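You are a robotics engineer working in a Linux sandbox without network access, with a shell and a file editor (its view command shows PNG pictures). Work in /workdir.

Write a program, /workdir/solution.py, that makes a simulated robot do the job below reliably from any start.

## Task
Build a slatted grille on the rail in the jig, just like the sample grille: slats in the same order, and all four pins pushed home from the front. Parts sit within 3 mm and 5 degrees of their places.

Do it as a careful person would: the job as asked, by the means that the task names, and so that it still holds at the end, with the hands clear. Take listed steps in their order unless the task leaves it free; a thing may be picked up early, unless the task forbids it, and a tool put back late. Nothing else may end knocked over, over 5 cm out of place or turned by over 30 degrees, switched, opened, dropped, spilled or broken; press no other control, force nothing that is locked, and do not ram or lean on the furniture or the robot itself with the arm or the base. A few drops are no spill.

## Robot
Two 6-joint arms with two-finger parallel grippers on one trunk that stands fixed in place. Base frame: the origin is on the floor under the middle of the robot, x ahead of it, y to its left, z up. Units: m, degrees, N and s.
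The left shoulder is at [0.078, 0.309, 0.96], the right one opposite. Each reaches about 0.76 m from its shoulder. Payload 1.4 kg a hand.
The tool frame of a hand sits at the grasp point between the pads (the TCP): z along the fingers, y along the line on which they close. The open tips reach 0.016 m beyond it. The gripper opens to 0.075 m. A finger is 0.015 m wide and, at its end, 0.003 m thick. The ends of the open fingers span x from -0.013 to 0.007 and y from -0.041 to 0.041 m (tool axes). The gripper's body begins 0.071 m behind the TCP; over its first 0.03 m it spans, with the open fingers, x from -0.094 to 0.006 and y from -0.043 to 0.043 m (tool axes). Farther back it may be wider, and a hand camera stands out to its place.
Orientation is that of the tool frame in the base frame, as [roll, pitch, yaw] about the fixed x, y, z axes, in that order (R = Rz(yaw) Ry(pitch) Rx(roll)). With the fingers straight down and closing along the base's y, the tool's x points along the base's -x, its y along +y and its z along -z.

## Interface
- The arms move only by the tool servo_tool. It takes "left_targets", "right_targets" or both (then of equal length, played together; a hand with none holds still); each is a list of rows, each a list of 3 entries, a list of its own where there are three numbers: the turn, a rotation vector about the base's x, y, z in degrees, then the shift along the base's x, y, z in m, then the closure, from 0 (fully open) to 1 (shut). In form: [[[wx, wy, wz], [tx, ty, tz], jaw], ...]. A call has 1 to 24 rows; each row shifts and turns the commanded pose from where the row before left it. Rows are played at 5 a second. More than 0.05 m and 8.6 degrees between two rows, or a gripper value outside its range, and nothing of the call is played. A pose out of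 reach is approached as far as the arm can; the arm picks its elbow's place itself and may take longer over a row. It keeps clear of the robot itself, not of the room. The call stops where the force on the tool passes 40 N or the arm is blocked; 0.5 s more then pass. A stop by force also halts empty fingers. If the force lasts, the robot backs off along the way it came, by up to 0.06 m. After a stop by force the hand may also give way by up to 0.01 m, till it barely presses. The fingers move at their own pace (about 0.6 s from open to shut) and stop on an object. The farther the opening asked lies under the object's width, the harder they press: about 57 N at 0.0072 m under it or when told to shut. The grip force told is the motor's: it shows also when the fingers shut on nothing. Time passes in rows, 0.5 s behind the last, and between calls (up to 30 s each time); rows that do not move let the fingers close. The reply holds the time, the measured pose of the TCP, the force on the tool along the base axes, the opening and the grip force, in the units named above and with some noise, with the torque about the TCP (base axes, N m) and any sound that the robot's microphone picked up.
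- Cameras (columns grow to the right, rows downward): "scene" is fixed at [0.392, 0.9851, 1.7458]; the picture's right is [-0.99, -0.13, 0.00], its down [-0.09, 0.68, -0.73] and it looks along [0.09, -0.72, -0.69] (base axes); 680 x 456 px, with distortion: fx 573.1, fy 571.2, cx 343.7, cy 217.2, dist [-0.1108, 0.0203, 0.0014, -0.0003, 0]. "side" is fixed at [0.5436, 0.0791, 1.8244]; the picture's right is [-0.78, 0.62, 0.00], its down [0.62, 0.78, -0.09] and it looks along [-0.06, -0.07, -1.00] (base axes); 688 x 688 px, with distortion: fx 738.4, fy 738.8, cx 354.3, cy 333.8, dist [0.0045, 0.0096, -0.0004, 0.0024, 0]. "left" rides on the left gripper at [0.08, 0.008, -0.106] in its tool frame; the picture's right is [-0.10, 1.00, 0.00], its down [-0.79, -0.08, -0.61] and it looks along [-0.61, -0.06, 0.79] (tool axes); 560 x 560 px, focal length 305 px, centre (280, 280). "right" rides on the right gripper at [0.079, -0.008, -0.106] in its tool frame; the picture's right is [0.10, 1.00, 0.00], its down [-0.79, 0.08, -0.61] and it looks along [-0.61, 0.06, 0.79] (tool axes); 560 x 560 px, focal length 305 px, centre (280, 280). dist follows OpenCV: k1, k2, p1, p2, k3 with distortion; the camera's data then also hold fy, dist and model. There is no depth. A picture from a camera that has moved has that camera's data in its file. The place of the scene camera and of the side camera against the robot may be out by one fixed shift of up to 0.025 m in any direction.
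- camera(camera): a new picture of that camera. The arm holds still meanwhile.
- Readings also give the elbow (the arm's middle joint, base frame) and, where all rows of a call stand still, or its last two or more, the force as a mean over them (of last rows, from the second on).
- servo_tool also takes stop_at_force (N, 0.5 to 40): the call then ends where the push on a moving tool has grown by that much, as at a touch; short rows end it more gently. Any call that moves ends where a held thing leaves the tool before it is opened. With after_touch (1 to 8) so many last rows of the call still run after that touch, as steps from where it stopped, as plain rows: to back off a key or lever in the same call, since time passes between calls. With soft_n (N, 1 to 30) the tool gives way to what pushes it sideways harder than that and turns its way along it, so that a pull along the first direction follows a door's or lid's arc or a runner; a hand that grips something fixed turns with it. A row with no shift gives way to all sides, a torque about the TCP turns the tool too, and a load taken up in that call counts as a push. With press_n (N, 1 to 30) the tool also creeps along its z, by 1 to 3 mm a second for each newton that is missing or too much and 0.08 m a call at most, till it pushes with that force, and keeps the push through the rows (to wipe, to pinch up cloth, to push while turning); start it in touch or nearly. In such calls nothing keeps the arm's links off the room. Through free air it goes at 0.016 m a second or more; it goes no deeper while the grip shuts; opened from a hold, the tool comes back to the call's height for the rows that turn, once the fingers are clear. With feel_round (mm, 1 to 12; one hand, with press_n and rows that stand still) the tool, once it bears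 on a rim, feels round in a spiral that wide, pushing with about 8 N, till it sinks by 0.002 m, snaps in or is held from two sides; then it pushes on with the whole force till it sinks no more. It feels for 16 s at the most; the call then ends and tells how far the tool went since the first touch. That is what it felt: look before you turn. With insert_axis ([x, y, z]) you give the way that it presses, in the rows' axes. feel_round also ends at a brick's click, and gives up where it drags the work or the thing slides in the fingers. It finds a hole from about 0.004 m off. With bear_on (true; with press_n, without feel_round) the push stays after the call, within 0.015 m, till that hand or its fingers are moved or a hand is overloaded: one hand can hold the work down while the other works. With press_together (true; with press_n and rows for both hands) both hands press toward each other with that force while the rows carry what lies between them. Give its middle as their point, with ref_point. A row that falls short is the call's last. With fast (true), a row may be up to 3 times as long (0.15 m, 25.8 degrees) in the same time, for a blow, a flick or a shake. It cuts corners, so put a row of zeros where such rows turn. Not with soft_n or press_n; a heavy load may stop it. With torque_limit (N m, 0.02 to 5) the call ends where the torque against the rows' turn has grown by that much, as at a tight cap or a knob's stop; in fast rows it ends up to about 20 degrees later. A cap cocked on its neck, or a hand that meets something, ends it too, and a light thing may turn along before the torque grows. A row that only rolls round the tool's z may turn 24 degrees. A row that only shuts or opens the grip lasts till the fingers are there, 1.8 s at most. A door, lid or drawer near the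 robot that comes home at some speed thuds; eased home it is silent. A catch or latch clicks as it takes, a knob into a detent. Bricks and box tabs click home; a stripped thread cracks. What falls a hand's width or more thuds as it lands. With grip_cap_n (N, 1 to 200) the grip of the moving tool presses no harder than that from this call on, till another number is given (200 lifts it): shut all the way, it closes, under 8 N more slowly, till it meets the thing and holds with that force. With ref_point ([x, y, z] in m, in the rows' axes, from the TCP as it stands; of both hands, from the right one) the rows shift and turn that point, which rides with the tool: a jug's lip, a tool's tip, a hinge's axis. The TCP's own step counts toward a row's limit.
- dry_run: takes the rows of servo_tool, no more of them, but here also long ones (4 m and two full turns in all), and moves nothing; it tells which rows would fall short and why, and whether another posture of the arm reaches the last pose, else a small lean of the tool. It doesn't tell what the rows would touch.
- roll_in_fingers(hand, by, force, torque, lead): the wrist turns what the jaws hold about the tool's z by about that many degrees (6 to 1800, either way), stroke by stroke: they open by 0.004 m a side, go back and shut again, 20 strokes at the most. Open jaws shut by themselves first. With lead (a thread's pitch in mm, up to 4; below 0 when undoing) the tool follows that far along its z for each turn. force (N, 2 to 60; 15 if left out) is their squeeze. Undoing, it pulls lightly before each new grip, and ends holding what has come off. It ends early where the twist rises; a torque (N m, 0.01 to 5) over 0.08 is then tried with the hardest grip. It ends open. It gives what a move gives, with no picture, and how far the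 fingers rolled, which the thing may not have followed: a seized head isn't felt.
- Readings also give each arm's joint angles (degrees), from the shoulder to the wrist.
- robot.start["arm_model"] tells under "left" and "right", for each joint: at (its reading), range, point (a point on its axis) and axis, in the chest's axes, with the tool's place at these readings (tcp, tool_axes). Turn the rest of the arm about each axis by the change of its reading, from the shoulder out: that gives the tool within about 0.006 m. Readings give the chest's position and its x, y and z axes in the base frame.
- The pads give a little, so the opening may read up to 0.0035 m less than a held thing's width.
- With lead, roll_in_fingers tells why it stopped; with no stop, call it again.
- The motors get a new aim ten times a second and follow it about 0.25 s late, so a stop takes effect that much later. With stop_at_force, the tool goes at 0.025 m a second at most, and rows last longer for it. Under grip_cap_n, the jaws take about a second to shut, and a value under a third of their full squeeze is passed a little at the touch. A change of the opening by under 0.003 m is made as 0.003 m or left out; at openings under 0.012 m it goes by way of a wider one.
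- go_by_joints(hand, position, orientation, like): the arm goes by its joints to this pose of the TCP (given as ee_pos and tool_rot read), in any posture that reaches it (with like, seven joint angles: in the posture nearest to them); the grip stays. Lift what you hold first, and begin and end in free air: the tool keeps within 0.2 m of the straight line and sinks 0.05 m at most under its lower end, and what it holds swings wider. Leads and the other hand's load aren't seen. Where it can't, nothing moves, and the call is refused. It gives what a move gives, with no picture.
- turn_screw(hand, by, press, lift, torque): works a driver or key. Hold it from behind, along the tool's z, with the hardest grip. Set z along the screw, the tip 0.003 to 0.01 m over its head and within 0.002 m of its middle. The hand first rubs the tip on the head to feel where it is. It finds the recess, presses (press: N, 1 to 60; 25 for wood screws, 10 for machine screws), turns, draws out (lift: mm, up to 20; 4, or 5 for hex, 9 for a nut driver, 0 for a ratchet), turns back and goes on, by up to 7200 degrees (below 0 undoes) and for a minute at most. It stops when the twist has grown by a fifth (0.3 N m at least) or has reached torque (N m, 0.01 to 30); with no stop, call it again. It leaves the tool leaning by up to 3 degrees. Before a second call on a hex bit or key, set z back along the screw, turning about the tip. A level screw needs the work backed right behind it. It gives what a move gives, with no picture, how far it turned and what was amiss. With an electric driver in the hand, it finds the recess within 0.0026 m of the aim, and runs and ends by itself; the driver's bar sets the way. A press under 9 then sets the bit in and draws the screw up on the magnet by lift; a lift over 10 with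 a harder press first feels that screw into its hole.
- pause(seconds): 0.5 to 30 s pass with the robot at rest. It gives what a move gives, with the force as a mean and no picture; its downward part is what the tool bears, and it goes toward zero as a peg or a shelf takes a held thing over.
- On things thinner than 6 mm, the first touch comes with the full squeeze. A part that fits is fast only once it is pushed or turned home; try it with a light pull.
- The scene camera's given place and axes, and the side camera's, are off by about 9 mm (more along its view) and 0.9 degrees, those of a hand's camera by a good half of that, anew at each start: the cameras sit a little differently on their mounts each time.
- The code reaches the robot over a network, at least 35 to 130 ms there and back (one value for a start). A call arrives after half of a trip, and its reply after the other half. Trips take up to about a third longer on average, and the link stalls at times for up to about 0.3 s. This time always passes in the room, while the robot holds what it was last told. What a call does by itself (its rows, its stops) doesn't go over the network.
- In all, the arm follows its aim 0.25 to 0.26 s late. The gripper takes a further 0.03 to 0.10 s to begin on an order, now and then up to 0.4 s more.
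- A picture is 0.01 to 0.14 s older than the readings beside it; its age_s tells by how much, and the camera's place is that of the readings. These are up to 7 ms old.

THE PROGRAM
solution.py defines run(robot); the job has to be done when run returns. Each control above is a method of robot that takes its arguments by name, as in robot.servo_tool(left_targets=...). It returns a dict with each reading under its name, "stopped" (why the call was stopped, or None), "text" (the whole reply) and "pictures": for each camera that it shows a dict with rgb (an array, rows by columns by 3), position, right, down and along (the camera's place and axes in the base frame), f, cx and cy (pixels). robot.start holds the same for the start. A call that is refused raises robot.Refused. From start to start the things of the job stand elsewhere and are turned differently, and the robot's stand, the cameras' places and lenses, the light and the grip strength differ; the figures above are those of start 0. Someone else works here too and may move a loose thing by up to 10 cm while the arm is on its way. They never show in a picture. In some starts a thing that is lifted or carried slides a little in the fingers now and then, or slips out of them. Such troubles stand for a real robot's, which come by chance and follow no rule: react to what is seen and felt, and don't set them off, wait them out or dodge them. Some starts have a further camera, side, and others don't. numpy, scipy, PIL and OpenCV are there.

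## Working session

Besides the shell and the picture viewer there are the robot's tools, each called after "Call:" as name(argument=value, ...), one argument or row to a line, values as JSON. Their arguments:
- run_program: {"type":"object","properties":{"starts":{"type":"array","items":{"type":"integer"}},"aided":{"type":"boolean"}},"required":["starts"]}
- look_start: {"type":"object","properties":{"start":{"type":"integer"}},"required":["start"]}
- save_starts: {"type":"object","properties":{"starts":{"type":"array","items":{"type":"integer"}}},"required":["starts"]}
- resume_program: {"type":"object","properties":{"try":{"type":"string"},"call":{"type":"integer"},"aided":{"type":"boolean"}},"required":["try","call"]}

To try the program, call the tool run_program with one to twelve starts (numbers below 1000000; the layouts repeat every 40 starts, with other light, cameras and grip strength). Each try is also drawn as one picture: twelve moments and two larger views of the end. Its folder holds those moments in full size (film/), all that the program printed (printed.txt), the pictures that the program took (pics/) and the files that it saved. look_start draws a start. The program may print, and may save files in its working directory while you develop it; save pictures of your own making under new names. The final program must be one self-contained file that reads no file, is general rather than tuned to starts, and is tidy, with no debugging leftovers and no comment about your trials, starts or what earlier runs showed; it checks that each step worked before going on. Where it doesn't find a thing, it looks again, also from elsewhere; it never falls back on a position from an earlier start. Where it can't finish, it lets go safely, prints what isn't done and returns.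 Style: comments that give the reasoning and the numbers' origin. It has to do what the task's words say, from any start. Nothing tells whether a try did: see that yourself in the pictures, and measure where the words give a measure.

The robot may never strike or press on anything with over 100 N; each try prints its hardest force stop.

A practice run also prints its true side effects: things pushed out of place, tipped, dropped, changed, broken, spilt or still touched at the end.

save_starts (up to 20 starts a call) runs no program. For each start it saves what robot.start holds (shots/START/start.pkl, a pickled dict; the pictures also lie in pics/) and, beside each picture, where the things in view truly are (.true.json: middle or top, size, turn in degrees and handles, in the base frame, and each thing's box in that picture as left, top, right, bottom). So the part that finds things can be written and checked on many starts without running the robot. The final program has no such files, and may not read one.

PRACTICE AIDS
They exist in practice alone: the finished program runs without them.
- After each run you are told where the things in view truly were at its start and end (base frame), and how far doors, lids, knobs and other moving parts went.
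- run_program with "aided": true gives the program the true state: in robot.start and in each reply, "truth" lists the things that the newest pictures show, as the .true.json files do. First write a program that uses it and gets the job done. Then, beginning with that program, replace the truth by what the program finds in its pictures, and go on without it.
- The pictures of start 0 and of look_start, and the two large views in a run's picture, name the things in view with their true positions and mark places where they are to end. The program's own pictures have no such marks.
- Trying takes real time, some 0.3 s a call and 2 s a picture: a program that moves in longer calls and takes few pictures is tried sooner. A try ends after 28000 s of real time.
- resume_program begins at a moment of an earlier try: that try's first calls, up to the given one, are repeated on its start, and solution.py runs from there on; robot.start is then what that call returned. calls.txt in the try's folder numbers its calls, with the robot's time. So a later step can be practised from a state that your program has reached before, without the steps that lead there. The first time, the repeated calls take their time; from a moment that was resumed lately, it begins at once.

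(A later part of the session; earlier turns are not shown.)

```bash
cd /workdir && cat src/70_cell.py
```

```text
# ----------------------------------------------------------------------------
# The robot at its bench: moving and looking
# ----------------------------------------------------------------------------

class Trouble(Exception):
    """A step didn't work as it should have."""


class Stuck(Trouble):
    """A trouble that trying again won't mend."""


class Cell:
    """The two arms and what they know of the things on the bench."""

    ROWS = 24                # a call's limit
    ROW = (0.04, 8 * DEG)    # a little under a row's limits
    SHAKE = np.array([1, 1, -1, 1, -1, 1])  # the joints' shares in a shake
    AJAR = 6 * MM            # nearly shut, the fingers hide least
    EMPTY = 2.5 * MM         # a slat, the thinnest part, reads about 5 mm
    ROOM = 7 * DEG           # kept from the joints' ends, for corrections

    def __init__(self, robot):
        self.robot, self.belief = robot, Belief()
        self.random = np.random.default_rng(0)
        self.arms = [Arm(name, robot.start, self.belief) for name in ("left", "right")]
        self.fixtures = [Body(kind, self.belief) for kind in (JIG, SAMPLE, RACK, RACK, BLOCK)]
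        self.jig, self.sample, *self.racks, self.block = self.fixtures
        slats = [SLATS[material] for material, count in SLAT_COUNT.items() for _ in range(count)]
        self.parts = [Body(kind, self.belief) for kind in [STILE, STILE, RAIL] + slats + [PIN] * 4]
        # The plate that carries the arms, and until the bench is surveyed, all that may stand on it.
        self.plate = Shape().bulk((-300, 130), 520, (0, 880), ROBOT).done()
        self.unknown = Shape().bulk((420, 1200), 900, (0, 1050), ANY).bulk((0, 420), 900, (0, 950), ANY).done()
        self.front = 0.0

    def other(self, arm):
        return self.arms[arm is self.arms[0]]

    def bodies(self):
        return [body for body in self.fixtures + self.parts if body.known]

    def space(self, arm, alone=False, without=()):
        """What the arm must not touch; alone leaves out the other arm and what that holds."""
        other = self.other(arm)
        scene = [(body.shape, body.place()) for body in self.bodies()
                 if body is not arm.held and body not in without and not (alone and body is other.held)]
        scene += [(self.plate, np.eye(4)), (self.unknown, np.eye(4))]
        return Space(scene + ([] if alone else other.shapes(other.q, other.width)))

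    # --- moving

    def lose(self, part):
        for arm in self.arms:
            if arm.held is part:
                arm.held = None
        part.put(part.place(), doubt(0, 0)).known = part.built = False
        raise Trouble(f"the {part.kind.name} is not where it was")

    def play(self, arm, postures):
        """Plays one row for each posture. Tells whether all were played without a stop."""
        commands = [arm.command]
        for q in np.clip(postures, arm.low + DEG, arm.high - DEG):
            twist = twist_between(commands[-1], arm.as_read(q)).reshape(2, 3)
            count = int((np.linalg.norm(twist, axis=1) / self.ROW).max() / 1.05) + 1
            commands += list(between(commands[-1], arm.as_read(q), np.arange(1, count + 1) / count))
        rows = [[(rotvec(b[:3, :3] @ a[:3, :3].T) / DEG).tolist(), (b - a)[:3, 3].tolist(),
                 1 - float(arm.opening / FULL_OPENING)] for a, b in zip(commands, commands[1:])]
        for first in range(0, len(rows), self.ROWS):
            reply = self.robot.servo_tool(**{arm.name + "_targets": rows[first:first + self.ROWS]})
            arm.command = commands[min(first + self.ROWS, len(rows))]
            for each in self.arms:
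                each.take(reply)
            log_move(reply, arm, len(rows[first:first + self.ROWS]))  #DBG
            if reply["stopped"]:
                arm.command = arm.read_pose(reply)  # a stop sets the command to the reading
                arm.droop = arm.lean = np.zeros(6)
            for each in self.arms:
                if each.held and each.width < self.EMPTY:
                    self.lose(each.held)
            if reply["stopped"]:
                return False
        return True

    def paced(self, arm, path, pace=1.0):
        """Postures along a path, from the commanded one on, each a row's length from the last."""
        path = [arm.angles(arm.command), *path]
        fine = np.vstack([np.linspace(a, b, int(stride(a, b) / (5 * MM)) + 2) for a, b in zip(path, path[1:])])
        tools = [arm.as_read(q) for q in fine]
        steps = np.array([twist_between(a, b) for a, b in zip(tools, tools[1:])]).reshape(-1, 2, 3)
        rows = np.r_[0, np.cumsum((np.linalg.norm(steps, axis=2) / self.ROW).max(1))] / pace
        # Shorter rows at both ends, so that the arm starts and stops gently.
        speeds = np.r_[0.5, np.ones(max(0, math.ceil(rows[-1] - 1.25))), 0.5, 0.25]
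        marks = np.cumsum(speeds) / speeds.sum() * rows[-1]
        return list(np.transpose([np.interp(marks, rows, angles) for angles in fine.T]))

    def travel(self, arm, goal, ask=True):
        """Takes the arm to a posture, round all that is known; the other arm may be asked to make way."""
        ask = ask and not self.other(arm).held
        for attempt in range(1 + ask):
            space = self.space(arm)
            free = arm.clearance(space, goal, 3 * MM) > min(
                2 * MM, arm.clearance(self.space(arm, alone=True), goal, 3 * MM) - MM)
            path = Route(arm, space, arm.q, goal, self.front, self.random).find() if free else None
            if path:
                arm.droop = arm.lean = np.zeros(6)
                played, read = self.play(arm, self.paced(arm, path[1:])), arm.as_read(arm.q)
                if not played or apart(read, arm.command) > 0.025:
                    arm.command = read
                    raise Trouble(f"the {arm.name} arm was stopped on its way")
                # Rows are relative, so one that falls short shifts all later commands; an empty
                # hand at rest shows by how much.
                arm.command = between(arm.command, read, [0 if arm.held else 0.3])[0]
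                return
            if attempt < ask:
                self.park(self.other(arm))
        checkpoint(self, ("noway", arm.name, goal.round(4).tolist()))  #DBG
        raise Trouble(f"no free way for the {arm.name} arm")

    def park(self, arm):
        if stride(arm.q, arm.parked) > 0.03:
            self.travel(arm, arm.parked, ask=False)

    def make_way(self, arm, postures, width=None):
        """Parks the other arm if it is near any of these postures."""
        other = self.other(arm)
        space = Space(other.shapes(other.q, other.width))
        if any(space.clearance(arm.shapes(q, FULL_OPENING), 0.03, bench=0) < 0.03 for q in postures):
            self.park(other)

    def slide(self, arm, tools, shake=0.0, leans=None):
        """Plays true poses of the tool, one a row, each with a lean; without, the last lean fades.
        A joint sticks until its command is some 0.3 degrees off; shaking the commands (degrees,
        for each row) lets it creep to their mean."""
        postures, rows = arm.solve(np.array(tools)), np.arange(len(tools))
        if arm.room(postures).min() < DEG:
            raise Trouble(f"out of the {arm.name} arm's reach")
        swing = np.multiply(shake, DEG) * (-1) ** rows
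        swing[-1] = 0
        if leans is None:
            leans = np.outer(ramp(rows + 1, min(len(rows), 6), 0), arm.lean)
        arm.lean = leans[-1]
        return self.play(arm, postures - arm.droop + leans + np.outer(swing, self.SHAKE))

    def glide(self, arm, tool, step=8 * MM, shake=0.0):
        """Takes the tool straight to a pose, by a step a row."""
        start = arm.aim()
        count = math.ceil(apart(start, tool) / step + 0.01)
        return self.slide(arm, between(start, tool, np.arange(1, count + 1) / count), shake)

    def settle(self, arm, tool, shake=0.8):
        """Glides to a pose and stays there while a shake dies away. The droop that shows then is
        taken up in another round."""
        for _ in range(3):
            start = arm.aim()
            count = math.ceil(apart(start, tool) / (6 * MM) + 0.01)
            tools = between(start, tool, np.minimum(np.arange(1, count + 9) / count, 1))
            self.slide(arm, tools, np.r_[np.zeros(count), np.linspace(shake, 0.1, 8)])
            log("  settle", (arm.place() - tool)[:3, 3].round(4) / MM)  #DBG
            off = apart(arm.place(), tool)
            if off < 2 * MM:
                break
            arm.droop = arm.droop + min(0.8, 6 * MM / off) * (arm.q - arm.solve(tool))

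    def reach(self, arm, tool):
        """Puts the open hand round a part."""
        start = arm.aim()
        self.settle(arm, tool, 0.55)
        if norm((arm.place() - tool)[:3, 3]) > 5 * MM:
            self.glide(arm, start)
            raise Trouble(f"the {arm.name} hand met something")

    def grip(self, arm, opening):
        arm.opening = min(opening, FULL_OPENING)
        self.play(arm, [arm.angles(arm.command)])

    # --- looking

    def shoot(self, arm):
        data = self.robot.camera(camera=arm.name)["pictures"][arm.name]
        arm.moved_to(camera_pose(data) @ inv(arm.mount))
        shot, other = Shot(data, arm), self.other(arm)
        back = inv(shot.place())
        robot = arm.shapes(arm.q, arm.width)[:3] + other.shapes(other.q, other.width)
        shot.robot = [(shape, back @ T) for shape, T in robot]
        shot.raw = data["rgb"]  #DBG
        return self.freeze(shot)

    def freeze(self, shot, without=()):
        """Fixes the shot's camera, and lets all that is known hide what is looked for in it."""
        shot.frozen = shot.place()
        shot.scenery = shot.robot
        shot.scenery = shot.scene([body for body in self.bodies() if body not in without])
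        return shot

    def learn(self, shot, guesses=()):
        """Updates the belief from a new shot. Things that aren't where they should be are left
        out, and shot.agreement tells which those are."""
        shot.frozen, shot.agreement, shot.seen = None, {}, {}
        things, amiss = [Finger(shot.arm, side) for side in (1, -1)] + self.bodies(), []
        if not shot.arm.sighted:
            self.sight_fingers(shot, things[:2])
        guesses = self.get_bearings(shot, things, dict(guesses))
        while things:
            shot.scenery = shot.robot[2:]
            shot.scenery = shot.scene(amiss)
            fit = Fit(self.belief, [shot], things, {key: guesses[key] for key in guesses if key in things})
            shot.agreement.update(fit.agreement)
            shot.seen.update(fit.seen)
            wrong = [thing for thing in things if fit.seen[thing] > 0 and fit.agreement[thing] < 0.4]
            if not wrong:
                fit.keep()
                break
            fit.undo()
            amiss += wrong
            things = [thing for thing in things if thing not in wrong]
        log_shot(self, shot, fit)  #DBG
        return self.freeze(shot)

    def sight_fingers(self, shot, fingers):
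        """A camera may sit a centimetre off its place, too far for one fit; so several start
        from places round it."""
        arm, usual = shot.arm, shot.arm.state
        shot.scenery = []

        def agreement(shift):
            arm.state = usual.copy()
            arm.state[Arm.MOUNT, :3] += np.multiply(shift, MM)
            fit = Fit(self.belief, [shot], fingers)
            fit.undo()
            return min(fit.agreement.values()) - 0.003 * norm(shift)

        arm.sighted = agreement(max(itertools.product((0, -6, 6), (0, -6, 6), (0, -9, 9)), key=agreement)) > 0.8
        if not arm.sighted:
            arm.state = usual

    def get_bearings(self, shot, things, guesses):
        """In a posture unlike the earlier ones, the arm may be too far out for a fit, and farther
        than the belief allows. Then errors are drawn from a widened belief, and fits start from those
        that suit the fixtures' outlines best. Gives the guesses that the best fit started from."""
        def agreement(start):
            fit = Fit(self.belief, [shot], things, start)
            fit.undo()
            return fit.overall(things[2:])

        shot.scenery, cov = shot.robot[2:], self.belief.cov.copy()
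        plain, starts = agreement(guesses), [guesses]
        if plain > 0.88:
            return guesses
        self.belief.loosen(shot.arm.index[Arm.WANDER], np.diag(Arm.SURPRISE ** 2))
        marks = [body for body in self.fixtures if body.known and body not in guesses]
        if marks and plain < 0.8:
            errors = self.random.multivariate_normal(np.zeros(len(cov)), 1.5 * self.belief.cov, 3000)
            tries = {}
            for body, link, (_, T) in zip(marks, shot.links(marks, len(cov)), shot.scene(marks)):
                tries[body] = poses(-errors @ link[:3].T, -errors @ link[3:].T) @ T
            scan = Scan([shot])
            scores = sum(scan.outlined(body.kind.rough, shot.place() @ tries[body], 8 * MM) for body in marks)
            starts += [{body: tries[body][i] for body in marks} | guesses for i in np.argsort(-scores)[:4]]
        scores = [agreement(start) for start in starts]
        if max(scores) > plain + 0.04:
            log("  SURPRISE", round(plain, 2), np.round(scores, 2))  #DBG
            return starts[np.argmax(scores)]
        self.belief.cov = cov
        return guesses

    def look(self, arm):
        return self.learn(self.shoot(arm))

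    def viewpoints(self, arm, points, distance, toward, leeway):
        """Postures from which the camera has the points in its picture, with their costs: for
        straying from the distance and from the direction toward the camera, and for the way there."""
        count = 12000
        turns = Rotation.random(count, self.random).as_rotvec()
        # The half of the picture that the fingers leave free, in focal lengths.
        aim = unit(np.c_[self.random.uniform((-0.55, -0.65), (0.55, 0.0), (count, 2)), np.ones(count)])
        far = self.random.uniform(0, 1, count) ** 2
        cameras = poses(points.mean(0), turns)
        sight = np.einsum("hij,hj->hi", cameras[:, :3, :3], aim)
        cameras[:, :3, 3] -= sight * (distance * (1 + far))[:, None]
        cost = (np.arccos(np.clip(-sight @ unit(toward), -1, 1)) / (leeway * DEG)) ** 2 + 4 * far
        cameras, cost = cameras[cost < 12], cost[cost < 12]
        q = arm.solve(cameras @ inv(arm.lens()))
        seen = carried(np.linalg.inv(cameras), points)
        good = (arm.room(q) > 1.5 * self.ROOM) & np.all(np.abs(seen[..., :2]) < 0.85 * seen[..., 2:], (1, 2))
        return zip((cost + 1.5 * stride(q, arm.q))[good], itertools.repeat(arm), q[good])

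    def view(self, points, distance, toward=Z, leeway=30, arms=None, of=(), busy=()):
        """Brings a free hand's camera to where it has a clear view of the points, which belong
        to the bodies named in of, and is clear of the other arm's busy postures. Gives that arm."""
        points = np.reshape(points, (-1, 3))
        arms = arms or [arm for arm in self.arms if not arm.held]
        options = [option for arm in arms for option in self.viewpoints(arm, points, distance, toward, leeway)]
        spaces = {arm: self.space(arm) for arm in arms}
        taken = Space([shape for q in busy for shape in self.other(arms[0]).shapes(q, FULL_OPENING)])
        scene = [(body.shape, body.place()) for body in self.bodies() if body not in of]
        best = (np.inf, None, None)
        for cost, arm, q in sorted(options, key=lambda option: option[0]):
            if cost < best[0] and arm.clearance(spaces[arm], q, Route.MARGIN) >= Route.MARGIN \
                    and taken.clearance(arm.shapes(q, self.AJAR), 0.04, bench=0) >= 0.04:
                other, back = self.other(arm), inv(arm.place(q) @ arm.lens())
                shapes = scene + arm.shapes(q, self.AJAR)[:3] + other.shapes(other.q, other.width)
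                seen = at(back, points)
                depth = cast(Pinhole(), [(shape, back @ T) for shape, T in shapes], Pinhole().project(seen))[0]
                hidden = np.mean(depth < seen[:, 2] - 5 * MM)
                best = min(best, (cost + 12 * hidden, arm, q), key=lambda option: option[0])
        _, arm, q = best
        if arm is None:
            raise Trouble("no place to look from")
        log("view", arm.name, "cost", round(best[0], 1))  #DBG
        arm.opening = self.AJAR
        self.travel(arm, q)
        return arm
```

```bash
cd /workdir && cat src/75_survey.py
```

```text
# ----------------------------------------------------------------------------
# Finding the fixtures and the parts, and reading the sample
# ----------------------------------------------------------------------------

def square(middle, half):
    """Nine points over a square of the bench."""
    return [(*(np.array(step) * half + middle), BENCH) for step in itertools.product((-1, 0, 1), repeat=2)]


class Survey(Cell):
    WITHIN_REACH = ((0.15, -0.6), (0.95, 0.6))

    def find_fixtures(self):
        """Both hands look over the bench from high up, which also calibrates them."""
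        # Squares of the bench (x, y toward the hand's side) and how slantwise each is seen;
        # the slanting views are for the tall sample.
        views = [(0.5, 0.05, 0.3), (0.45, 0.27, 0.2), (0.8, 0.25, 1.1), (0.58, 0.25, 0.35), (0.55, -0.05, 0.5),
                 (0.38, 0.35, 0.1), (0.7, 0.1, 0.9), (0.36, 0.1, 0.1), (0.55, 0.42, 0.3), (0.85, -0.1, 1.3)]
        for body in self.fixtures:
            body.known = False
        for arm in self.arms:
            arm.forget()
            self.look(arm)
        sightings = dict.fromkeys(self.fixtures + self.arms, 0)
        for (x, y, slant), arm in itertools.product(views, self.arms):
            self.view(square((x, y * arm.side), 0.17), 0.44 * np.hypot(1, slant), (-slant, 0, 1), 12,
                      [arm], self.fixtures)
            shot = self.shoot(arm)
            self.learn(shot, self.spot_fixtures(shot))
            agreements = {body: shot.agreement[body] for body in self.bodies() if shot.seen[body] > 6}
            if min(agreements.values(), default=1) < 0.5:
                raise Trouble("the pictures of the bench contradict each other")
            for body, agreement in agreements.items():
                sightings[body] += agreement > 0.7
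            sightings[arm] += agreements.get(self.jig, 0) > 0.7
            if min(sightings.values()) >= 2:
                return self.fence_in()
        raise Trouble("the jig, the racks, the pin block and the sample were not all found")

    def spot_fixtures(self, shot):
        """Looks for the fixtures that are still missing. Gives their poses in the camera's frame."""
        self.freeze(shot, without=self.fixtures)
        guesses = {}
        for kind in filter(self.missing, (JIG, RACK, BLOCK, SAMPLE)):
            scan = Scan([shot])
            rough = scan.on_bench(kind, self.WITHIN_REACH, 5) if kind is SAMPLE else scan.by_screws(kind, 5)
            fits = [polish([shot], kind, T, doubt(12, 3)) for score, T in rough if score > 0.3]
            for T, agreement, _ in sorted(fits, key=lambda fit: -fit[1]):
                if self.missing(kind) and agreement > 0.8 and scan.shown(kind.rough, T) > 0.7 \
                        and abs(T[2, 3] - BENCH) < 0.05 \
                        and all(norm((body.place() - T)[:3, 3]) > 0.09 for body in self.bodies()):
                    T = max(T @ kind.same, key=lambda same: same[0, 0])
                    flat = pose([*T[:2, 3], BENCH], rot(Z * np.arctan2(T[1, 0], T[0, 0])))
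                    body = self.missing(kind)[0].put(flat, doubt((60, 60, 0), (0, 0, 10)))
                    log("spot", kind.name, round(agreement, 2), T[:3, 3].round(2))  #DBG
                    guesses[body] = inv(shot.place()) @ T
                    shot.scenery.append((kind.shape, guesses[body]))
        return guesses

    def fence_in(self):
        """The job's own patch of the bench is that round its fixtures. Beside and behind it
        other things may stand, so the arms stay high there."""
        corners = np.vstack([at(body.place(), body.shape.corners) for body in self.fixtures])[:, :2]
        self.patch = corners.min(0) - (0.05, 0.07), corners.max(0) + (0.05, 0.07)
        self.front = corners[:, 0].min()
        (near, right), (far, left) = np.divide(self.patch, MM)
        top = BENCH / MM
        self.unknown = Shape().bulk((far, far + 300), 1000, (0, 1600), ANY)
        for edge, way in ((left, 1), (right, -1)):
            self.unknown.bulk((near, far), (edge, edge + way * 150), (0, top + 90), ANY)
            self.unknown.bulk((near, far), (edge + way * 150, edge + way * 600), (0, top + 280), ANY)
        self.unknown.done()

    def read_sample(self):
        """The order of the slats, once two clear views agree on it."""
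        face = np.array(list(itertools.product([-9], (-90, 0, 90), (RAIL_TOP, 170, 260)))) * MM
        readings = []
        for side in (0.3, -0.3, 0, 0.5, -0.5):
            T = self.sample.place()
            arm = self.view(at(T, face), 0.3, T[:3, :3] @ (-1, side, 0.4), 15, of=[self.sample])
            order, contrast = read_slats(self.look(arm), self.sample.place())
            log("sample", order, contrast)  #DBG
            if contrast > 0.1:
                if order in readings:
                    return order
                readings.append(order)
        raise Trouble("the sample's slats can't be told apart")

    def missing(self, kind):
        return [body for body in self.fixtures + self.parts if body.kind is kind and not body.known]

    def find_parts(self):
        kinds = list(dict.fromkeys(part.kind for part in self.parts))
        for fixture in self.racks + [self.block]:
            points = at(fixture.place(), fixture.shape.solids[0].corners * (0.9, 1.2, 2))
            shots = [self.look(self.view(points, 0.24, way, 15, of=[fixture]))
                     for way in ((-0.7, 0.35, 1), (-0.5, -0.35, 1))]
            if fixture in self.racks:
                fixture.shape = BARE_RACK
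            self.spot_seated(shots, kinds, [fixture])
        self.search(kinds, self.jig.place()[:2, 3] - (0.12, 0))

    def find_again(self, part):
        self.search([part.kind], np.clip(part.place()[:2, 3], self.patch[0] + 0.1, self.patch[1] - 0.1))
        if not part.known:
            raise Trouble(f"a {part.kind.name} is nowhere to be seen")

    def search(self, kinds, near):
        """Goes over the bench square by square, from near a point outward, till no part of these
        kinds is missing. Two views of each square tell a thing's height, and so a slat from a stile."""
        low, high = self.patch
        middles = [low + (high - low) * (x, y) for x in (0.25, 0.72) for y in (0.2, 0.5, 0.8)]
        middles = [near] + sorted(middles, key=lambda middle: norm(middle - near))
        pairs = ((-0.6, 0.4, 1), (-0.3, -0.4, 1)), ((0.1, 0.2, 1), (-0.9, -0.1, 1))
        for ways, middle in itertools.product(pairs, middles):
            if any(map(self.missing, kinds)):
                shots = [self.look(self.view(square(middle, 0.12), 0.3, way, 18, of=self.bodies())) for way in ways]
                self.spot_seated(shots, kinds, self.fixtures)
                self.spot_loose(shots, kinds, np.clip([middle - 0.25, middle + 0.25], low - 0.05, high + 0.05))

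    def seats(self, kind):
        """Where a fixture holds this kind of part: the fixture, the pose and its play."""
        if kind is PIN:
            return [(self.block, pose(np.array([0, y, 21]) * MM), doubt((0.5, 0.5, 1), (2, 2, 0))) for y in SOCKETS]
        if kind in SLATS.values():
            height = kind.rests[1][2, 3] + 8 * MM
            return [(rack, pose((x * MM, 0, height)), doubt((0.7, 8, 0.3), (0.2, 4, 0.4)))
                    for rack in self.racks for x in SLOTS]
        return []

    def spot_seated(self, shots, kinds, fixtures):
        scan = Scan([self.freeze(shot) for shot in shots])
        options = []
        for kind in filter(self.missing, kinds):
            for fixture, seat, play in self.seats(kind):
                slides = np.outer(np.linspace(-3, 3, 17) * np.sqrt(play[1, 1]), Y)
                T = fixture.place() @ seat @ poses(slides, np.zeros(3))
                rough = scan.outlined(kind.shape, T, 3 * MM) - np.abs(slides[:, 1])
                if fixture in fixtures and rough.max() > 0.2 and self.vacant(kind, T[8], fixture):
                    options += [(kind, T[i], play, fixture) for i in {8, rough.argmax()}]
        self.accept(scan, options, 0.45)

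    def spot_loose(self, shots, kinds, area):
        scan = Scan([self.freeze(shot) for shot in shots])
        options = []
        for kind in filter(self.missing, kinds):
            for rough, T in scan.on_bench(kind, area, 4):
                for T in (T, T @ UPSIDE_DOWN)[:1 + (kind in (STILE, RAIL))] if rough > 0.35 else ():
                    options.append((kind, T, doubt((4, 4, 0.4), (0.4, 0.4, 3), level(T)), None))
        self.accept(scan, options, 0.7)

    def vacant(self, kind, T, parent):
        others = [body for body in self.bodies() if body is not parent]
        gap = Space([(body.shape, body.place()) for body in others]).clearance([(kind.shape, T)], 0, bench=0)
        return gap > -1.5 * MM and not any(
            solid.distance(np.zeros((1, 3)), inv(body.place()) @ T) < MM
            for body in others for solid in body.shape.solids)

    def accept(self, scan, options, enough):
        """Takes the options that fit best, as long as their places are vacant."""
        fitted = []
        for kind, T, play, parent in options:
            T, agreement, weakest = polish(scan.shots, kind, T, play)
            material = kind.shape.solids[0].material
            score = agreement if kind is PIN else (agreement + weakest) / 2
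            shade = scan.shade(kind, T)
            score -= 0.3 * {BEECH: ramp(shade, -0.3, -0.8), WALNUT: ramp(shade, -0.6, 0), WHITE: 0}[material]
            fitted.append((score, kind, T, play, parent))
            if score > enough - .15: log("  opt", kind.name, np.round([score, agreement, weakest, shade], 2), T[:3, 3].round(3))  #DBG
        for score, kind, T, play, parent in sorted(fitted, key=lambda entry: -entry[0]):
            if score > enough and self.missing(kind) and self.vacant(kind, T, parent):
                log("part", kind.name, round(score, 2), T[:3, 3].round(3))  #DBG
                self.missing(kind)[0].put(T, play, parent)
```

```bash
cd /workdir && cat src/80_grasp.py
```

```text
# ----------------------------------------------------------------------------
# Grasps
# ----------------------------------------------------------------------------

class Grasp:
    """A hold on a part, in the part's frame. The hand comes along the way, tilted about the line
    on which it closes, until its leading corner is at the depth past the part's origin."""

    def __init__(self, kind, way, closing, depth, along, tilt):
        turn = np.transpose([np.cross(closing, way), closing, way]) @ rot(Y * tilt * DEG)
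        pad = turn @ (0, 0, 9 * MM)
        sideways = Y * along * MM - pad + way * (pad @ way)
        self.tool = pose(sideways + way * (depth - (TIP @ turn.T @ way).max()), turn)
        self.way, self.span = way, norm(girth(kind, self.tool))
        self.cost = (tilt / 40) ** 2 + abs(along) / 80


def girth(kind, tool):
    """The way from one pad to the other through a part, for a pose of the tool on it."""
    if kind is PIN:
        return unit(tool[:3, 1] * (1, 1, 0)) * (13 if tool[2, 3] > 0 else 6) * MM
    return 2 * kind.half * max((X, -X, Z, -Z), key=lambda face: tool[:3, 1] @ face)


def bar_grasps(kind, ways, closings, alongs, tilts):
    """The tips go 4 mm past a slat's far face, and 18 mm onto anything deeper."""
    return [Grasp(kind, way, closing, min(abs(kind.half @ way) + 4 * MM, 18 * MM - abs(kind.half @ way)), *rest)
            for way, closing, *rest in itertools.product(ways, closings, alongs, tilts)]


@functools.cache
def fitting_grasps(kind):
    """Grasps from the grille's front, where the hand has room all the way down between the stiles."""
    if kind is PIN:
        return [Grasp(kind, -Z, Y, -1.5 * MM, 0, tilt) for tilt in range(-75, 76, 5)]
    alongs = range(-30, 31, 10) if kind is STILE else (-12, 0, 12)
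    return bar_grasps(kind, [X], [Z, -Z], alongs, (-45, -30, -18, -9, 0, 9, 18, 30, 45))


@functools.cache
def passing_grasps(kind):
    """Grasps that leave a bar's middle or a pin's head free for the other hand."""
    if kind is PIN:
        return [Grasp(kind, Z, Y, -6 * MM, 0, tilt) for tilt in (0, 20, -20, 40, -40)]
    alongs, tilts = (-80, -62, -45, 45, 62, 80), range(-50, 51, 10)
    alongs = [along for along in alongs if abs(along) * MM < kind.half[1] - 0.015]
    return bar_grasps(kind, [X], [Z, -Z], alongs, tilts) + bar_grasps(kind, [Z, -Z], [X], alongs, tilts)


@functools.cache
def meeting_places():
    """Poses of a part before the jig; about one in a hundred suits a given pair of grasps."""
    random, count = np.random.default_rng(0), 80000
    return poses(random.uniform((-0.26, -0.16, 0.05), (-0.06, 0.16, 0.3), (count, 3)),
                 Rotation.random(count, random).as_rotvec())


class Hands(Survey):
    """Picks parts up and passes them from hand to hand."""

    HOVER = 30 * MM   # from where a hand goes straight in, and to where it comes straight out
    SPARE = 16 * MM   # how much wider than a part the fingers open

    def strain(self, arm, q):
        """A cost for postures that reach across the robot or come near the joints' ends;
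        infinite beyond the room kept there."""
        room = arm.room(q)
        cost = (2 * self.ROOM / np.maximum(room, self.ROOM)) ** 2 + (q[..., 0] / (60 * DEG)) ** 4
        return np.where(room > self.ROOM, cost, np.inf)

    @staticmethod
    def cramp(arm, space, postures):
        """A cost for an arm that comes near things behind its fingers; infinite under 7 mm."""
        gap = 30 * MM
        for q in postures:
            gap = space.clearance(arm.shapes(q, 0)[2:-1], gap)
            if gap < 7 * MM:
                return np.inf
        return 30 * MM / gap - 1

    def fittings(self, part, stations, arms, grasps=None):
        """Ways to hold a part so that it can be led through the stations: (cost, arm, grasp,
        the stations turned to suit)."""
        grasps = grasps or fitting_grasps(part.kind)
        turned_stations = np.array(stations)[None] @ part.kind.same[:, None]
        found = []
        for arm in arms:
            space = self.space(arm, alone=True, without=[part])
            for grasp in grasps:
                postures = arm.solve(self.jig.place() @ turned_stations @ grasp.tool)
                costs = grasp.cost + self.strain(arm, postures).max(1)
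                for i in cheapest(costs):
                    cost = costs[i] + self.cramp(arm, space, postures[i])
                    if cost < np.inf and all(arm.clearance(space, q, 2 * MM, grasp.span + 4 * MM) > MM
                                             for q in postures[i]):
                        found.append((cost, arm, grasp, turned_stations[i]))
                        break
        return sorted(found, key=lambda entry: entry[0])

    def picks(self, part, arm, grasps, skews=((0, 0, 0),), most=1):
        """Ways to pick a part up: (cost, arm, grasp, the tool's pose on the part, the opening).
        A skewed hand (degrees about the part's axes) turns the part to its pads as it shuts."""
        T, space = part.place(), self.space(arm, alone=True, without=[part])
        below = part.parent if part.parent in self.racks + [self.block] else None
        floor = at(below.place(), below.shape.corners)[:, 2].max() if below else at(T, part.shape.corners)[:, 2].min()
        options = [(grasp, same, skew) for grasp in grasps for same in part.kind.same
                   if (T @ same)[2, :3] @ (grasp.tool[:3, 2] if part.kind is PIN else grasp.way) < -0.6
                   for skew in skews]
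        if not options:
            return []
        holds = np.array([same @ grasp.tool for grasp, same, _ in options])
        turns = np.array([skew for _, _, skew in options]) * DEG
        pivots = holds[:, :3, 3] * Y
        tools = T @ poses(pivots, turns) @ poses(-pivots, np.zeros(3)) @ holds
        spans = np.array([grasp.span for grasp, _, _ in options])
        openings = np.minimum(spans + self.SPARE + 0.04 * np.linalg.norm(turns, axis=1), FULL_OPENING)
        lowest = carried(tools, TIP)[..., 2].min(1) - np.abs(tools[:, 2, 1]) * (openings / 2 + 2 * MM)
        tools[:, 2, 3] += np.maximum(0, floor + (MM if below else 0) - lowest)
        postures = arm.solve(np.stack([tools, shifted(tools, Z * self.HOVER)], 1))
        costs = [grasp.cost for grasp, _, _ in options] + self.strain(arm, postures).max(1) \
            + 14 * np.linalg.norm(turns, axis=1)
        found = []
        for i in cheapest(costs)[:300]:
            cost = costs[i] + self.cramp(arm, space, postures[i]) if len(found) < most else np.inf
            if cost < np.inf and arm.clearance(space, postures[i, 1], 0.008, openings[i]) >= 0.008 \
                    and space.clearance(arm.shapes(postures[i, 0], openings[i])[:2], MM, bench=0) > -0.5 * MM:
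                found.append((cost, arm, options[i][0], inv(T) @ tools[i], openings[i]))
        return found

    def meeting(self, part, giver, held, grasp, then):
        """Where the giver, holding the part with its tool at held, can offer it to the other
        hand's grasp: low over the clear bench before the jig, and near the posture that the taker
        goes to then. Gives a cost and the part's pose, or None."""
        taker, opening = self.other(giver), grasp.span + self.SPARE
        hands = Space(hand_shapes(held, norm(girth(part.kind, held)) + self.SPARE))
        close = (5 if part.kind is PIN else 12) * MM
        if hands.clearance(hand_shapes(grasp.tool, opening), close, bench=-1) < close \
                or norm((held - grasp.tool)[:3, 3]) < 0.025:
            return None
        x, y, z = meeting_places()[:, :3, 3].T
        costs = 50 * np.maximum(0, -0.14 - x) + 12 * np.abs(y) + 15 * z
        places, postures = self.jig.place() @ meeting_places(), []
        for arm, tool, away, near in ((giver, held, held[:3, 2], giver.q), (taker, grasp.tool, grasp.way, then)):
            likely = arm.room(arm.angles(places @ tool)) > self.ROOM
            places, costs, postures = places[likely], costs[likely], [q[likely] for q in postures]
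            postures.append(arm.solve(places[:, None] @ np.array([tool, shifted(tool, -away * self.HOVER)])))
            costs += self.strain(arm, postures[-1]).max(1) + stride(postures[-1][:, 0], near)
        space = self.space(giver, alone=True, without=[part])
        for i in cheapest(costs)[:150]:
            if space.clearance([(part.shape, places[i])], 0.02) >= 0.02 and all(
                    arm.clearance(space, q, 0.02, opening) >= 0.02
                    for arm, own in zip((giver, taker), postures) for q in own[i]):
                mine, yours = ([arm.shapes(q, opening) for q in own[i]] for arm, own in zip((giver, taker), postures))
                if all(Space(a).clearance(b, gap) >= gap for a, b, gap in (
                        (mine[0], yours[1], 0.012), (mine[1], yours[0], 0.012), (mine[0][2:], yours[0][2:], 0.012),
                        (mine[0], yours[0][4:], 0.03), (mine[0][4:], yours[0], 0.03))):
                    return costs[i], places[i]
        return None

    def handings(self, part, giver, held, takes):
        """Ways to pass a part on into one of the takes, each a (cost, grasp, posture to go on to)."""
        for (cost, grasp, then), same in itertools.product(takes, part.kind.same):
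            found = self.meeting(part, giver, inv(same) @ held, grasp, then)
            if found:
                yield cost + found[0], same, grasp, found[1]

    # --- acting

    def clasp(self, arm, part):
        """Shuts the hand on a part, which turns flat to the pads. Tells whether it is there."""
        self.grip(arm, 0)
        T = inv(arm.place()) @ part.place()
        through = girth(part.kind, inv(T))
        if abs(arm.width + MM - norm(through)) > 3.2 * MM:
            return False
        nearest = at(T, at(inv(T), TIP.mean(0)) * (Z if part.kind is PIN else Y))
        turn = rotvec(Rotation.align_vectors([Y], [T[:3, :3] @ unit(through)])[0].as_matrix())
        T = shifted(turned(T, turn, nearest), -Y * nearest)
        arm.held = part.put(arm.place() @ T, doubt((1.5, 0.3, 1.5), (1.5, 1.5, 1), inv(T)), arm)
        return True

    def confirm(self, shots, part, slack):
        """How well the shots show the part, where it was believed to be or else within the slack."""
        def agreement():
            seen = np.array([shot.seen[part] for shot in shots])
            return seen @ [shot.agreement[part] for shot in shots] / (seen.sum() + 0.5)

        if agreement() < 0.75:
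            T, scan = part.place(), Scan([self.freeze(shot, without=[part]) for shot in shots])
            twists = self.random.multivariate_normal(np.zeros(6), slack, 2000)
            tries = T @ poses(twists[:, :3], twists[:, 3:])
            starts = [T, *tries[np.argsort(-scan.outlined(part.shape, tries, 3 * MM))[:5]]]
            T, best, _ = max((polish(shots, part.kind, T, slack / 4) for T in starts), key=lambda fit: fit[1])
            log("  confirm", part.kind.name, round(agreement(), 2), round(best, 2), mmdeg(twist_between(part.place(), T)))  #DBG
            if best > max(0.55, agreement() + 0.15):
                part.put(T, slack / 25, part.parent)
                for shot in shots:
                    self.learn(shot)
        return agreement()

    def check_hold(self, arm, *watchers):
        """Measures afresh how the part sits in the fingers, where it may have slid or turned."""
        part = arm.held
        pads = inv(part.state) @ pose(Z * 6 * MM)
        part.loosen(doubt((2, 0.2, 2), (0.5, 2, 0.5), pads))
        slack = doubt((6, 0.5, 6), (1, 8, 1), pads)
        if self.confirm([self.look(eye) for eye in (*watchers, arm)], part, slack) < 0.45:
            eye = self.view(at(part.place(), part.kind.rough.corners), 0.2, (-0.3, -arm.side, 0.7), 50, of=[part])
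            if self.confirm([self.look(eye), self.look(arm)], part, 6 * slack) < 0.35:
                raise Trouble(f"the {part.kind.name} can't be made out in the fingers")

    def hover_over(self, part, arm, tool, opening):
        """Brings the hand over its pose on the part, and looks whether that still lies there."""
        arm.opening = opening
        self.make_way(arm, [arm.solve(part.place() @ tool)])
        self.travel(arm, arm.solve(shifted(part.place() @ tool, Z * self.HOVER)))
        slack = doubt((2, 2, 0.2), (0.5, 0.5, 1), level(part.place()))
        part.loosen(slack)
        if self.confirm([self.look(arm)], part, 4 * slack) < 0.5:
            self.lose(part)

    def pick(self, part, arm, tool, opening):
        self.hover_over(part, arm, tool, opening)
        self.reach(arm, part.place() @ tool)
        caught = self.clasp(arm, part)
        if not caught:
            self.grip(arm, opening)
        self.glide(arm, shifted(arm.aim(), Z * self.HOVER), 5 * MM)
        if not caught:
            self.lose(part)
        self.check_hold(arm)

    def hand_over(self, part, grasp, place):
        giver = part.parent
        taker, opening = self.other(giver), grasp.span + self.SPARE
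        before = shifted(grasp.tool, -grasp.way * self.HOVER)
        self.park(taker)
        self.travel(giver, giver.solve(place @ inv(part.state)))
        taker.opening = opening
        self.travel(taker, taker.solve(part.place() @ before))
        self.settle(taker, part.place() @ before)
        self.check_hold(giver, taker)
        self.reach(taker, part.place() @ grasp.tool)
        if not self.clasp(taker, part):
            self.grip(taker, opening)
            self.glide(taker, part.place() @ before)
            raise Trouble(f"the {taker.name} hand missed the {part.kind.name}")
        self.let_go(giver, self.SPARE)
        self.check_hold(taker)

    def let_go(self, arm, spare, way=None):
        """Opens the fingers by the spare width and draws the hand back."""
        arm.held = None
        self.grip(arm, arm.width + spare)
        self.glide(arm, shifted(arm.aim(), -(arm.aim()[:3, 2] if way is None else way) * self.HOVER), 6 * MM)

    def fingertips(self, spot, way, count):
        """Many poses of a shut hand that points roughly along the way, with the leading corner of
        its tip at the spot. Gives them and their slants from the way."""
        tools = poses(spot, Rotation.random(count, self.random).as_rotvec())
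        tools = tools[tools[:, :3, 2] @ way > 0.35]
        corner = np.clip(4 * tools[:, :3, 0] @ way, -1, 1)
        tools = tools @ poses(np.outer(corner, TIP[1] - TIP[0]) / 2 - TIP.mean(0), np.zeros(3))
        return tools, np.arccos(tools[:, :3, 2] @ way)

    @staticmethod
    def remoteness(arm, part, places):
        """How far off a bar's better end is for a grasp. Across the arm's way it needs a hand that
        points straight down, which reaches 0.11 m less far than one at 45 degrees."""
        ends = (carried(places, np.outer((1, -1), Y) * (part.kind.half[1] - 0.02)) - arm.root[:3, 3]) * (1, 1, 0)
        across = np.abs(np.cross(unit(ends), places[:, None, :3, 1])[..., 2])
        return (np.linalg.norm(ends, axis=2) + 0.11 * across).min(1)

    def drags(self, part, arm):
        """Ways to put shut fingers beside a bar's end, or over its far edge, and to drag that end
        over the bench: (cost, arm, the tool's first and last pose, the bar's last pose)."""
        T, corners = part.place(), at(part.place(), part.shape.corners)
        tools, slant = self.fingertips(np.zeros(3), -Z, 400000)
        along, heading, length, raised, behind = self.random.uniform(
            (-1, -np.pi, 0.04, 0, 0.01), (1, np.pi, 0.12, 1, 0.03), (len(tools), 5)).T
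        along = np.sign(along) * (part.kind.half[1] - 0.02) - 0.025 * along
        way, across = np.c_[np.cos(heading), np.sin(heading), 0 * heading], unit(np.cross(T[:3, 1], Z))
        ahead = np.outer(np.sign(way @ across), across)
        grab, half = at(T, np.outer(along, Y)), np.ptp(corners @ across) / 2
        tools[:, :3, 3] += (grab - ahead * (half + behind[:, None])) * (1, 1, 0) + Z * (corners[:, 2].min() + 5 * MM)
        likely = (np.abs(way @ across) > 0.75) & (arm.room(arm.angles(tools)) > 0)
        tools, slant, along, length, raised, way, ahead, grab = (
            a[likely] for a in (tools, slant, along, length, raised, way, ahead, grab))
        fingers = carried(tools, np.vstack([shape.solids[0].probes for shape in FINGERS.values()]))
        over = np.einsum("hnj,hj->hn", fingers - grab[:, None], ahead) > -half
        lift = np.max(over * (corners[:, 2].max() - fingers[..., 2]), 1)
        tools[:, 2, 3] += lift
        # The hand gets steeper as it goes, and the bar turns about its centre of percussion.
        tips, pull = carried(tools, TIP).mean(1), way * length[:, None]
        lasts = poses(tips + pull, 0.5 * raised[:, None] * np.cross(tools[:, :3, 2], -Z)) \
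            @ poses(-tips, np.zeros(3)) @ tools
        lever = np.outer(along + part.kind.half[1] ** 2 / 3 / along, T[:3, 1])
        places = poses(grab + pull, np.cross(unit(lever), unit(lever + pull))) @ poses(-grab, np.zeros(3)) @ T
        path = np.stack([tools, lasts, shifted(tools, Z * self.HOVER), shifted(lasts, Z * self.HOVER)], 1)
        postures = arm.solve(path)
        costs = self.remoteness(arm, part, places) / 0.015 + (lift / 0.01) ** 2 + slant + self.strain(arm, postures).max(1) / 2
        space = self.space(arm, alone=True, without=[part])
        for i in cheapest(costs)[:4000]:
            if space.clearance([(part.shape, place) for place in between(T, places[i], (1, 0.6))], 0.015, 0) >= 0.015 \
                    and all(space.clearance(arm.shapes(q, 0)[:2], 0.008, 0) >= 0.008
                            and space.clearance(arm.shapes(q, 0)[2:-1], 0.01) >= 0.01
                            for q in (*postures[i], postures[i, :2].mean(0))):
                yield costs[i], arm, tools[i], lasts[i], places[i]

    def draw_near(self, part):
        """Swings a bar that can't be grasped as it lies. Dragged by an end, it slides round before
        it can tip over."""
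        options = [] if part.parent or part.kind is PIN else [
            drag for arm in self.arms for drag in itertools.islice(self.drags(part, arm), 1)]
        if not options:
            raise Trouble(f"no way to pick up the {part.kind.name}")
        cost, arm, first, last, place = min(options, key=lambda option: option[0])
        log("DRAG", arm.name, first[:3, 2].round(2), first[:3, 3].round(3), last[:3, 3].round(3), place[:3, 3].round(3), place[:2, 1].round(2))  #DBG
        first, last, place = inv(part.place()) @ np.array([first, last, place])
        self.hover_over(part, arm, first, 0)
        first, last, place = part.place() @ np.array([first, last, place])
        self.settle(arm, shifted(first, 3 * MM * Z))
        self.glide(arm, shifted(first, -3 * MM * Z), 2 * MM)
        self.glide(arm, shifted(last, -3 * MM * Z), 4 * MM)
        self.glide(arm, shifted(between(last, first, [0.06])[0], Z * self.HOVER))
        part.put(place, doubt(0, 0)).known = False
        self.find_again(part)

    def put_down(self, part):
        """Lays a held part on the clear bench before the jig."""
        arm, count = part.parent, 400
        spots = poses(self.random.uniform((-0.19, -0.1, 3 * MM), (-0.07, 0.1, 3 * MM), (count, 3)),
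                      np.outer(self.random.uniform(-np.pi, np.pi, count), Z))
        rests = [pose(17 * MM * Z)] if part.kind is PIN else [
            rest @ side for rest in part.kind.rests for side in (UPRIGHT, UPSIDE_DOWN)]
        places = np.vstack([self.jig.place() @ spots @ rest for rest in rests])
        tools = places @ inv(part.state)
        postures = arm.solve(np.stack([tools, shifted(tools, Z * self.HOVER)], 1))
        space = self.space(arm, alone=True)
        for i in cheapest(self.strain(arm, postures).max(1) + 3 * tools[:, 2, 2]):
            *shapes, _ = arm.shapes(postures[i, 0], arm.width + self.SPARE)
            if space.clearance(shapes[:2] + [(part.shape, places[i])], 0.02, bench=0) >= 0.02 \
                    and space.clearance(shapes[2:], 0.01) >= 0.01:
                self.travel(arm, postures[i, 1])
                self.glide(arm, tools[i], 4 * MM)
                self.let_go(arm, self.SPARE, -Z)
                part.put(places[i], doubt(0, 0)).known = False  # it may topple as the fingers open
                return
        raise Trouble(f"no room to put down the {part.kind.name}")

    def best_pick(self, part, fittings):
        """A pick in a fitting grasp, or else in one from which the part can be passed on, or None."""
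        options = [(cost + pick[0], *pick[1:]) for cost, arm, grasp, _ in fittings
                   for pick in self.picks(part, arm, [grasp])]
        if part.kind is PIN and not options:
            options = [pick for arm in self.arms for pick in self.picks(part, arm, fitting_grasps(PIN))]
        if options or part.kind is PIN:
            return min(options, key=lambda pick: pick[0], default=None)
        # A rack's slot lets a slat rock, but not turn.
        skews = [(0, y, z) for y in range(-20, 21, 10) for z in range(-30, 31, 15)] if part.parent is None \
            else [(0, y, 0) for y in range(-14, 15, 7)]
        picks = [pick for arm in self.arms for pick in self.picks(part, arm, passing_grasps(part.kind), skews, 12)]
        return next((pick for pick in sorted(picks, key=lambda pick: pick[0])
                     if any(self.handings(part, pick[1], pick[2].tool, self.takes(fittings, pick[1])[:8]))), None)

    def take_up(self, part, fittings):
        for _ in range(4):
            best = self.best_pick(part, fittings)
            if best:
                cost, arm, _, tool, opening = best
                log("PICK", part.kind.name, arm.name, round(cost, 1), mmdeg(twist_between(np.eye(4), tool)), (arm.solve(part.place() @ tool) / DEG).round())  #DBG
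                return self.pick(part, arm, tool, opening)
            self.draw_near(part)
        raise Trouble(f"the {part.kind.name} stays out of reach")

    def well_held(self, part, stations, limit):
        """Tells whether the hand, as it holds the part now, can lead it through the stations at a cost
        under the limit."""
        usual, same = min(itertools.product(fitting_grasps(part.kind), part.kind.same),
                          key=lambda pair: apart(inv(part.state @ pair[1]), pair[0].tool))
        actual = copy.copy(usual)
        actual.tool = inv(part.state @ same)
        if actual.tool[:3, 1] @ usual.tool[:3, 1] > 0.9 and norm((actual.tool - usual.tool)[:3, 3]) < 0.015:
            for cost, _, _, turned_stations in self.fittings(part, stations, [part.parent], [actual]):
                if cost < limit:
                    part.rename(same @ inv(turned_stations[0]) @ stations[0])
                    return True
        return False

    def fetch(self, part, stations):
        """Gets the part into a hand that can lead it through the stations."""
        fittings = self.fittings(part, stations, self.arms)
        limit = min((cost for cost, *_ in fittings), default=0) + 2.5  # beyond, passing it on is better
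        fittings = [fitting for fitting in fittings if fitting[0] < limit]
        if part.parent not in self.arms:
            self.take_up(part, fittings)
        for _ in range(4):
            if self.well_held(part, stations, limit + 1):
                return
            self.pass_on(part, self.takes(fittings, part.parent))
        raise Trouble(f"no good hold on the {part.kind.name}")

    def takes(self, fittings, giver):
        return [(cost, grasp, arm.solve(self.jig.place() @ stations[0] @ grasp.tool))
                for cost, arm, grasp, stations in fittings if arm is not giver]

    def pass_on(self, part, takes):
        """Hands the part over into one of the takes, or else into a grasp to hand it back from."""
        giver = part.parent
        others = [(grasp.cost, grasp, Arm.EASY) for grasp in passing_grasps(part.kind) if grasp.cost < 1.2]
        for choice in (takes, others):
            options = list(itertools.islice(self.handings(part, giver, inv(part.state), choice), 8))
            if options:
                cost, same, grasp, place = min(options, key=lambda option: option[0])
                part.rename(same)
                log("PASS", round(cost, 1), place[:3, 3].round(2), place[:3, 1].round(1), grasp.tool[:3, 2].round(1), round(grasp.tool[1, 3] / MM), (giver.solve(place @ inv(part.state)) / DEG).round(), (self.other(giver).solve(place @ grasp.tool) / DEG).round())  #DBG
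                return self.hand_over(part, grasp, place)
        raise Trouble(f"no way to pass the {part.kind.name} to the other hand")


def cheapest(costs):
    """The numbers of the finite costs, from the least up."""
    return np.argsort(costs)[:np.isfinite(costs).sum()]
```

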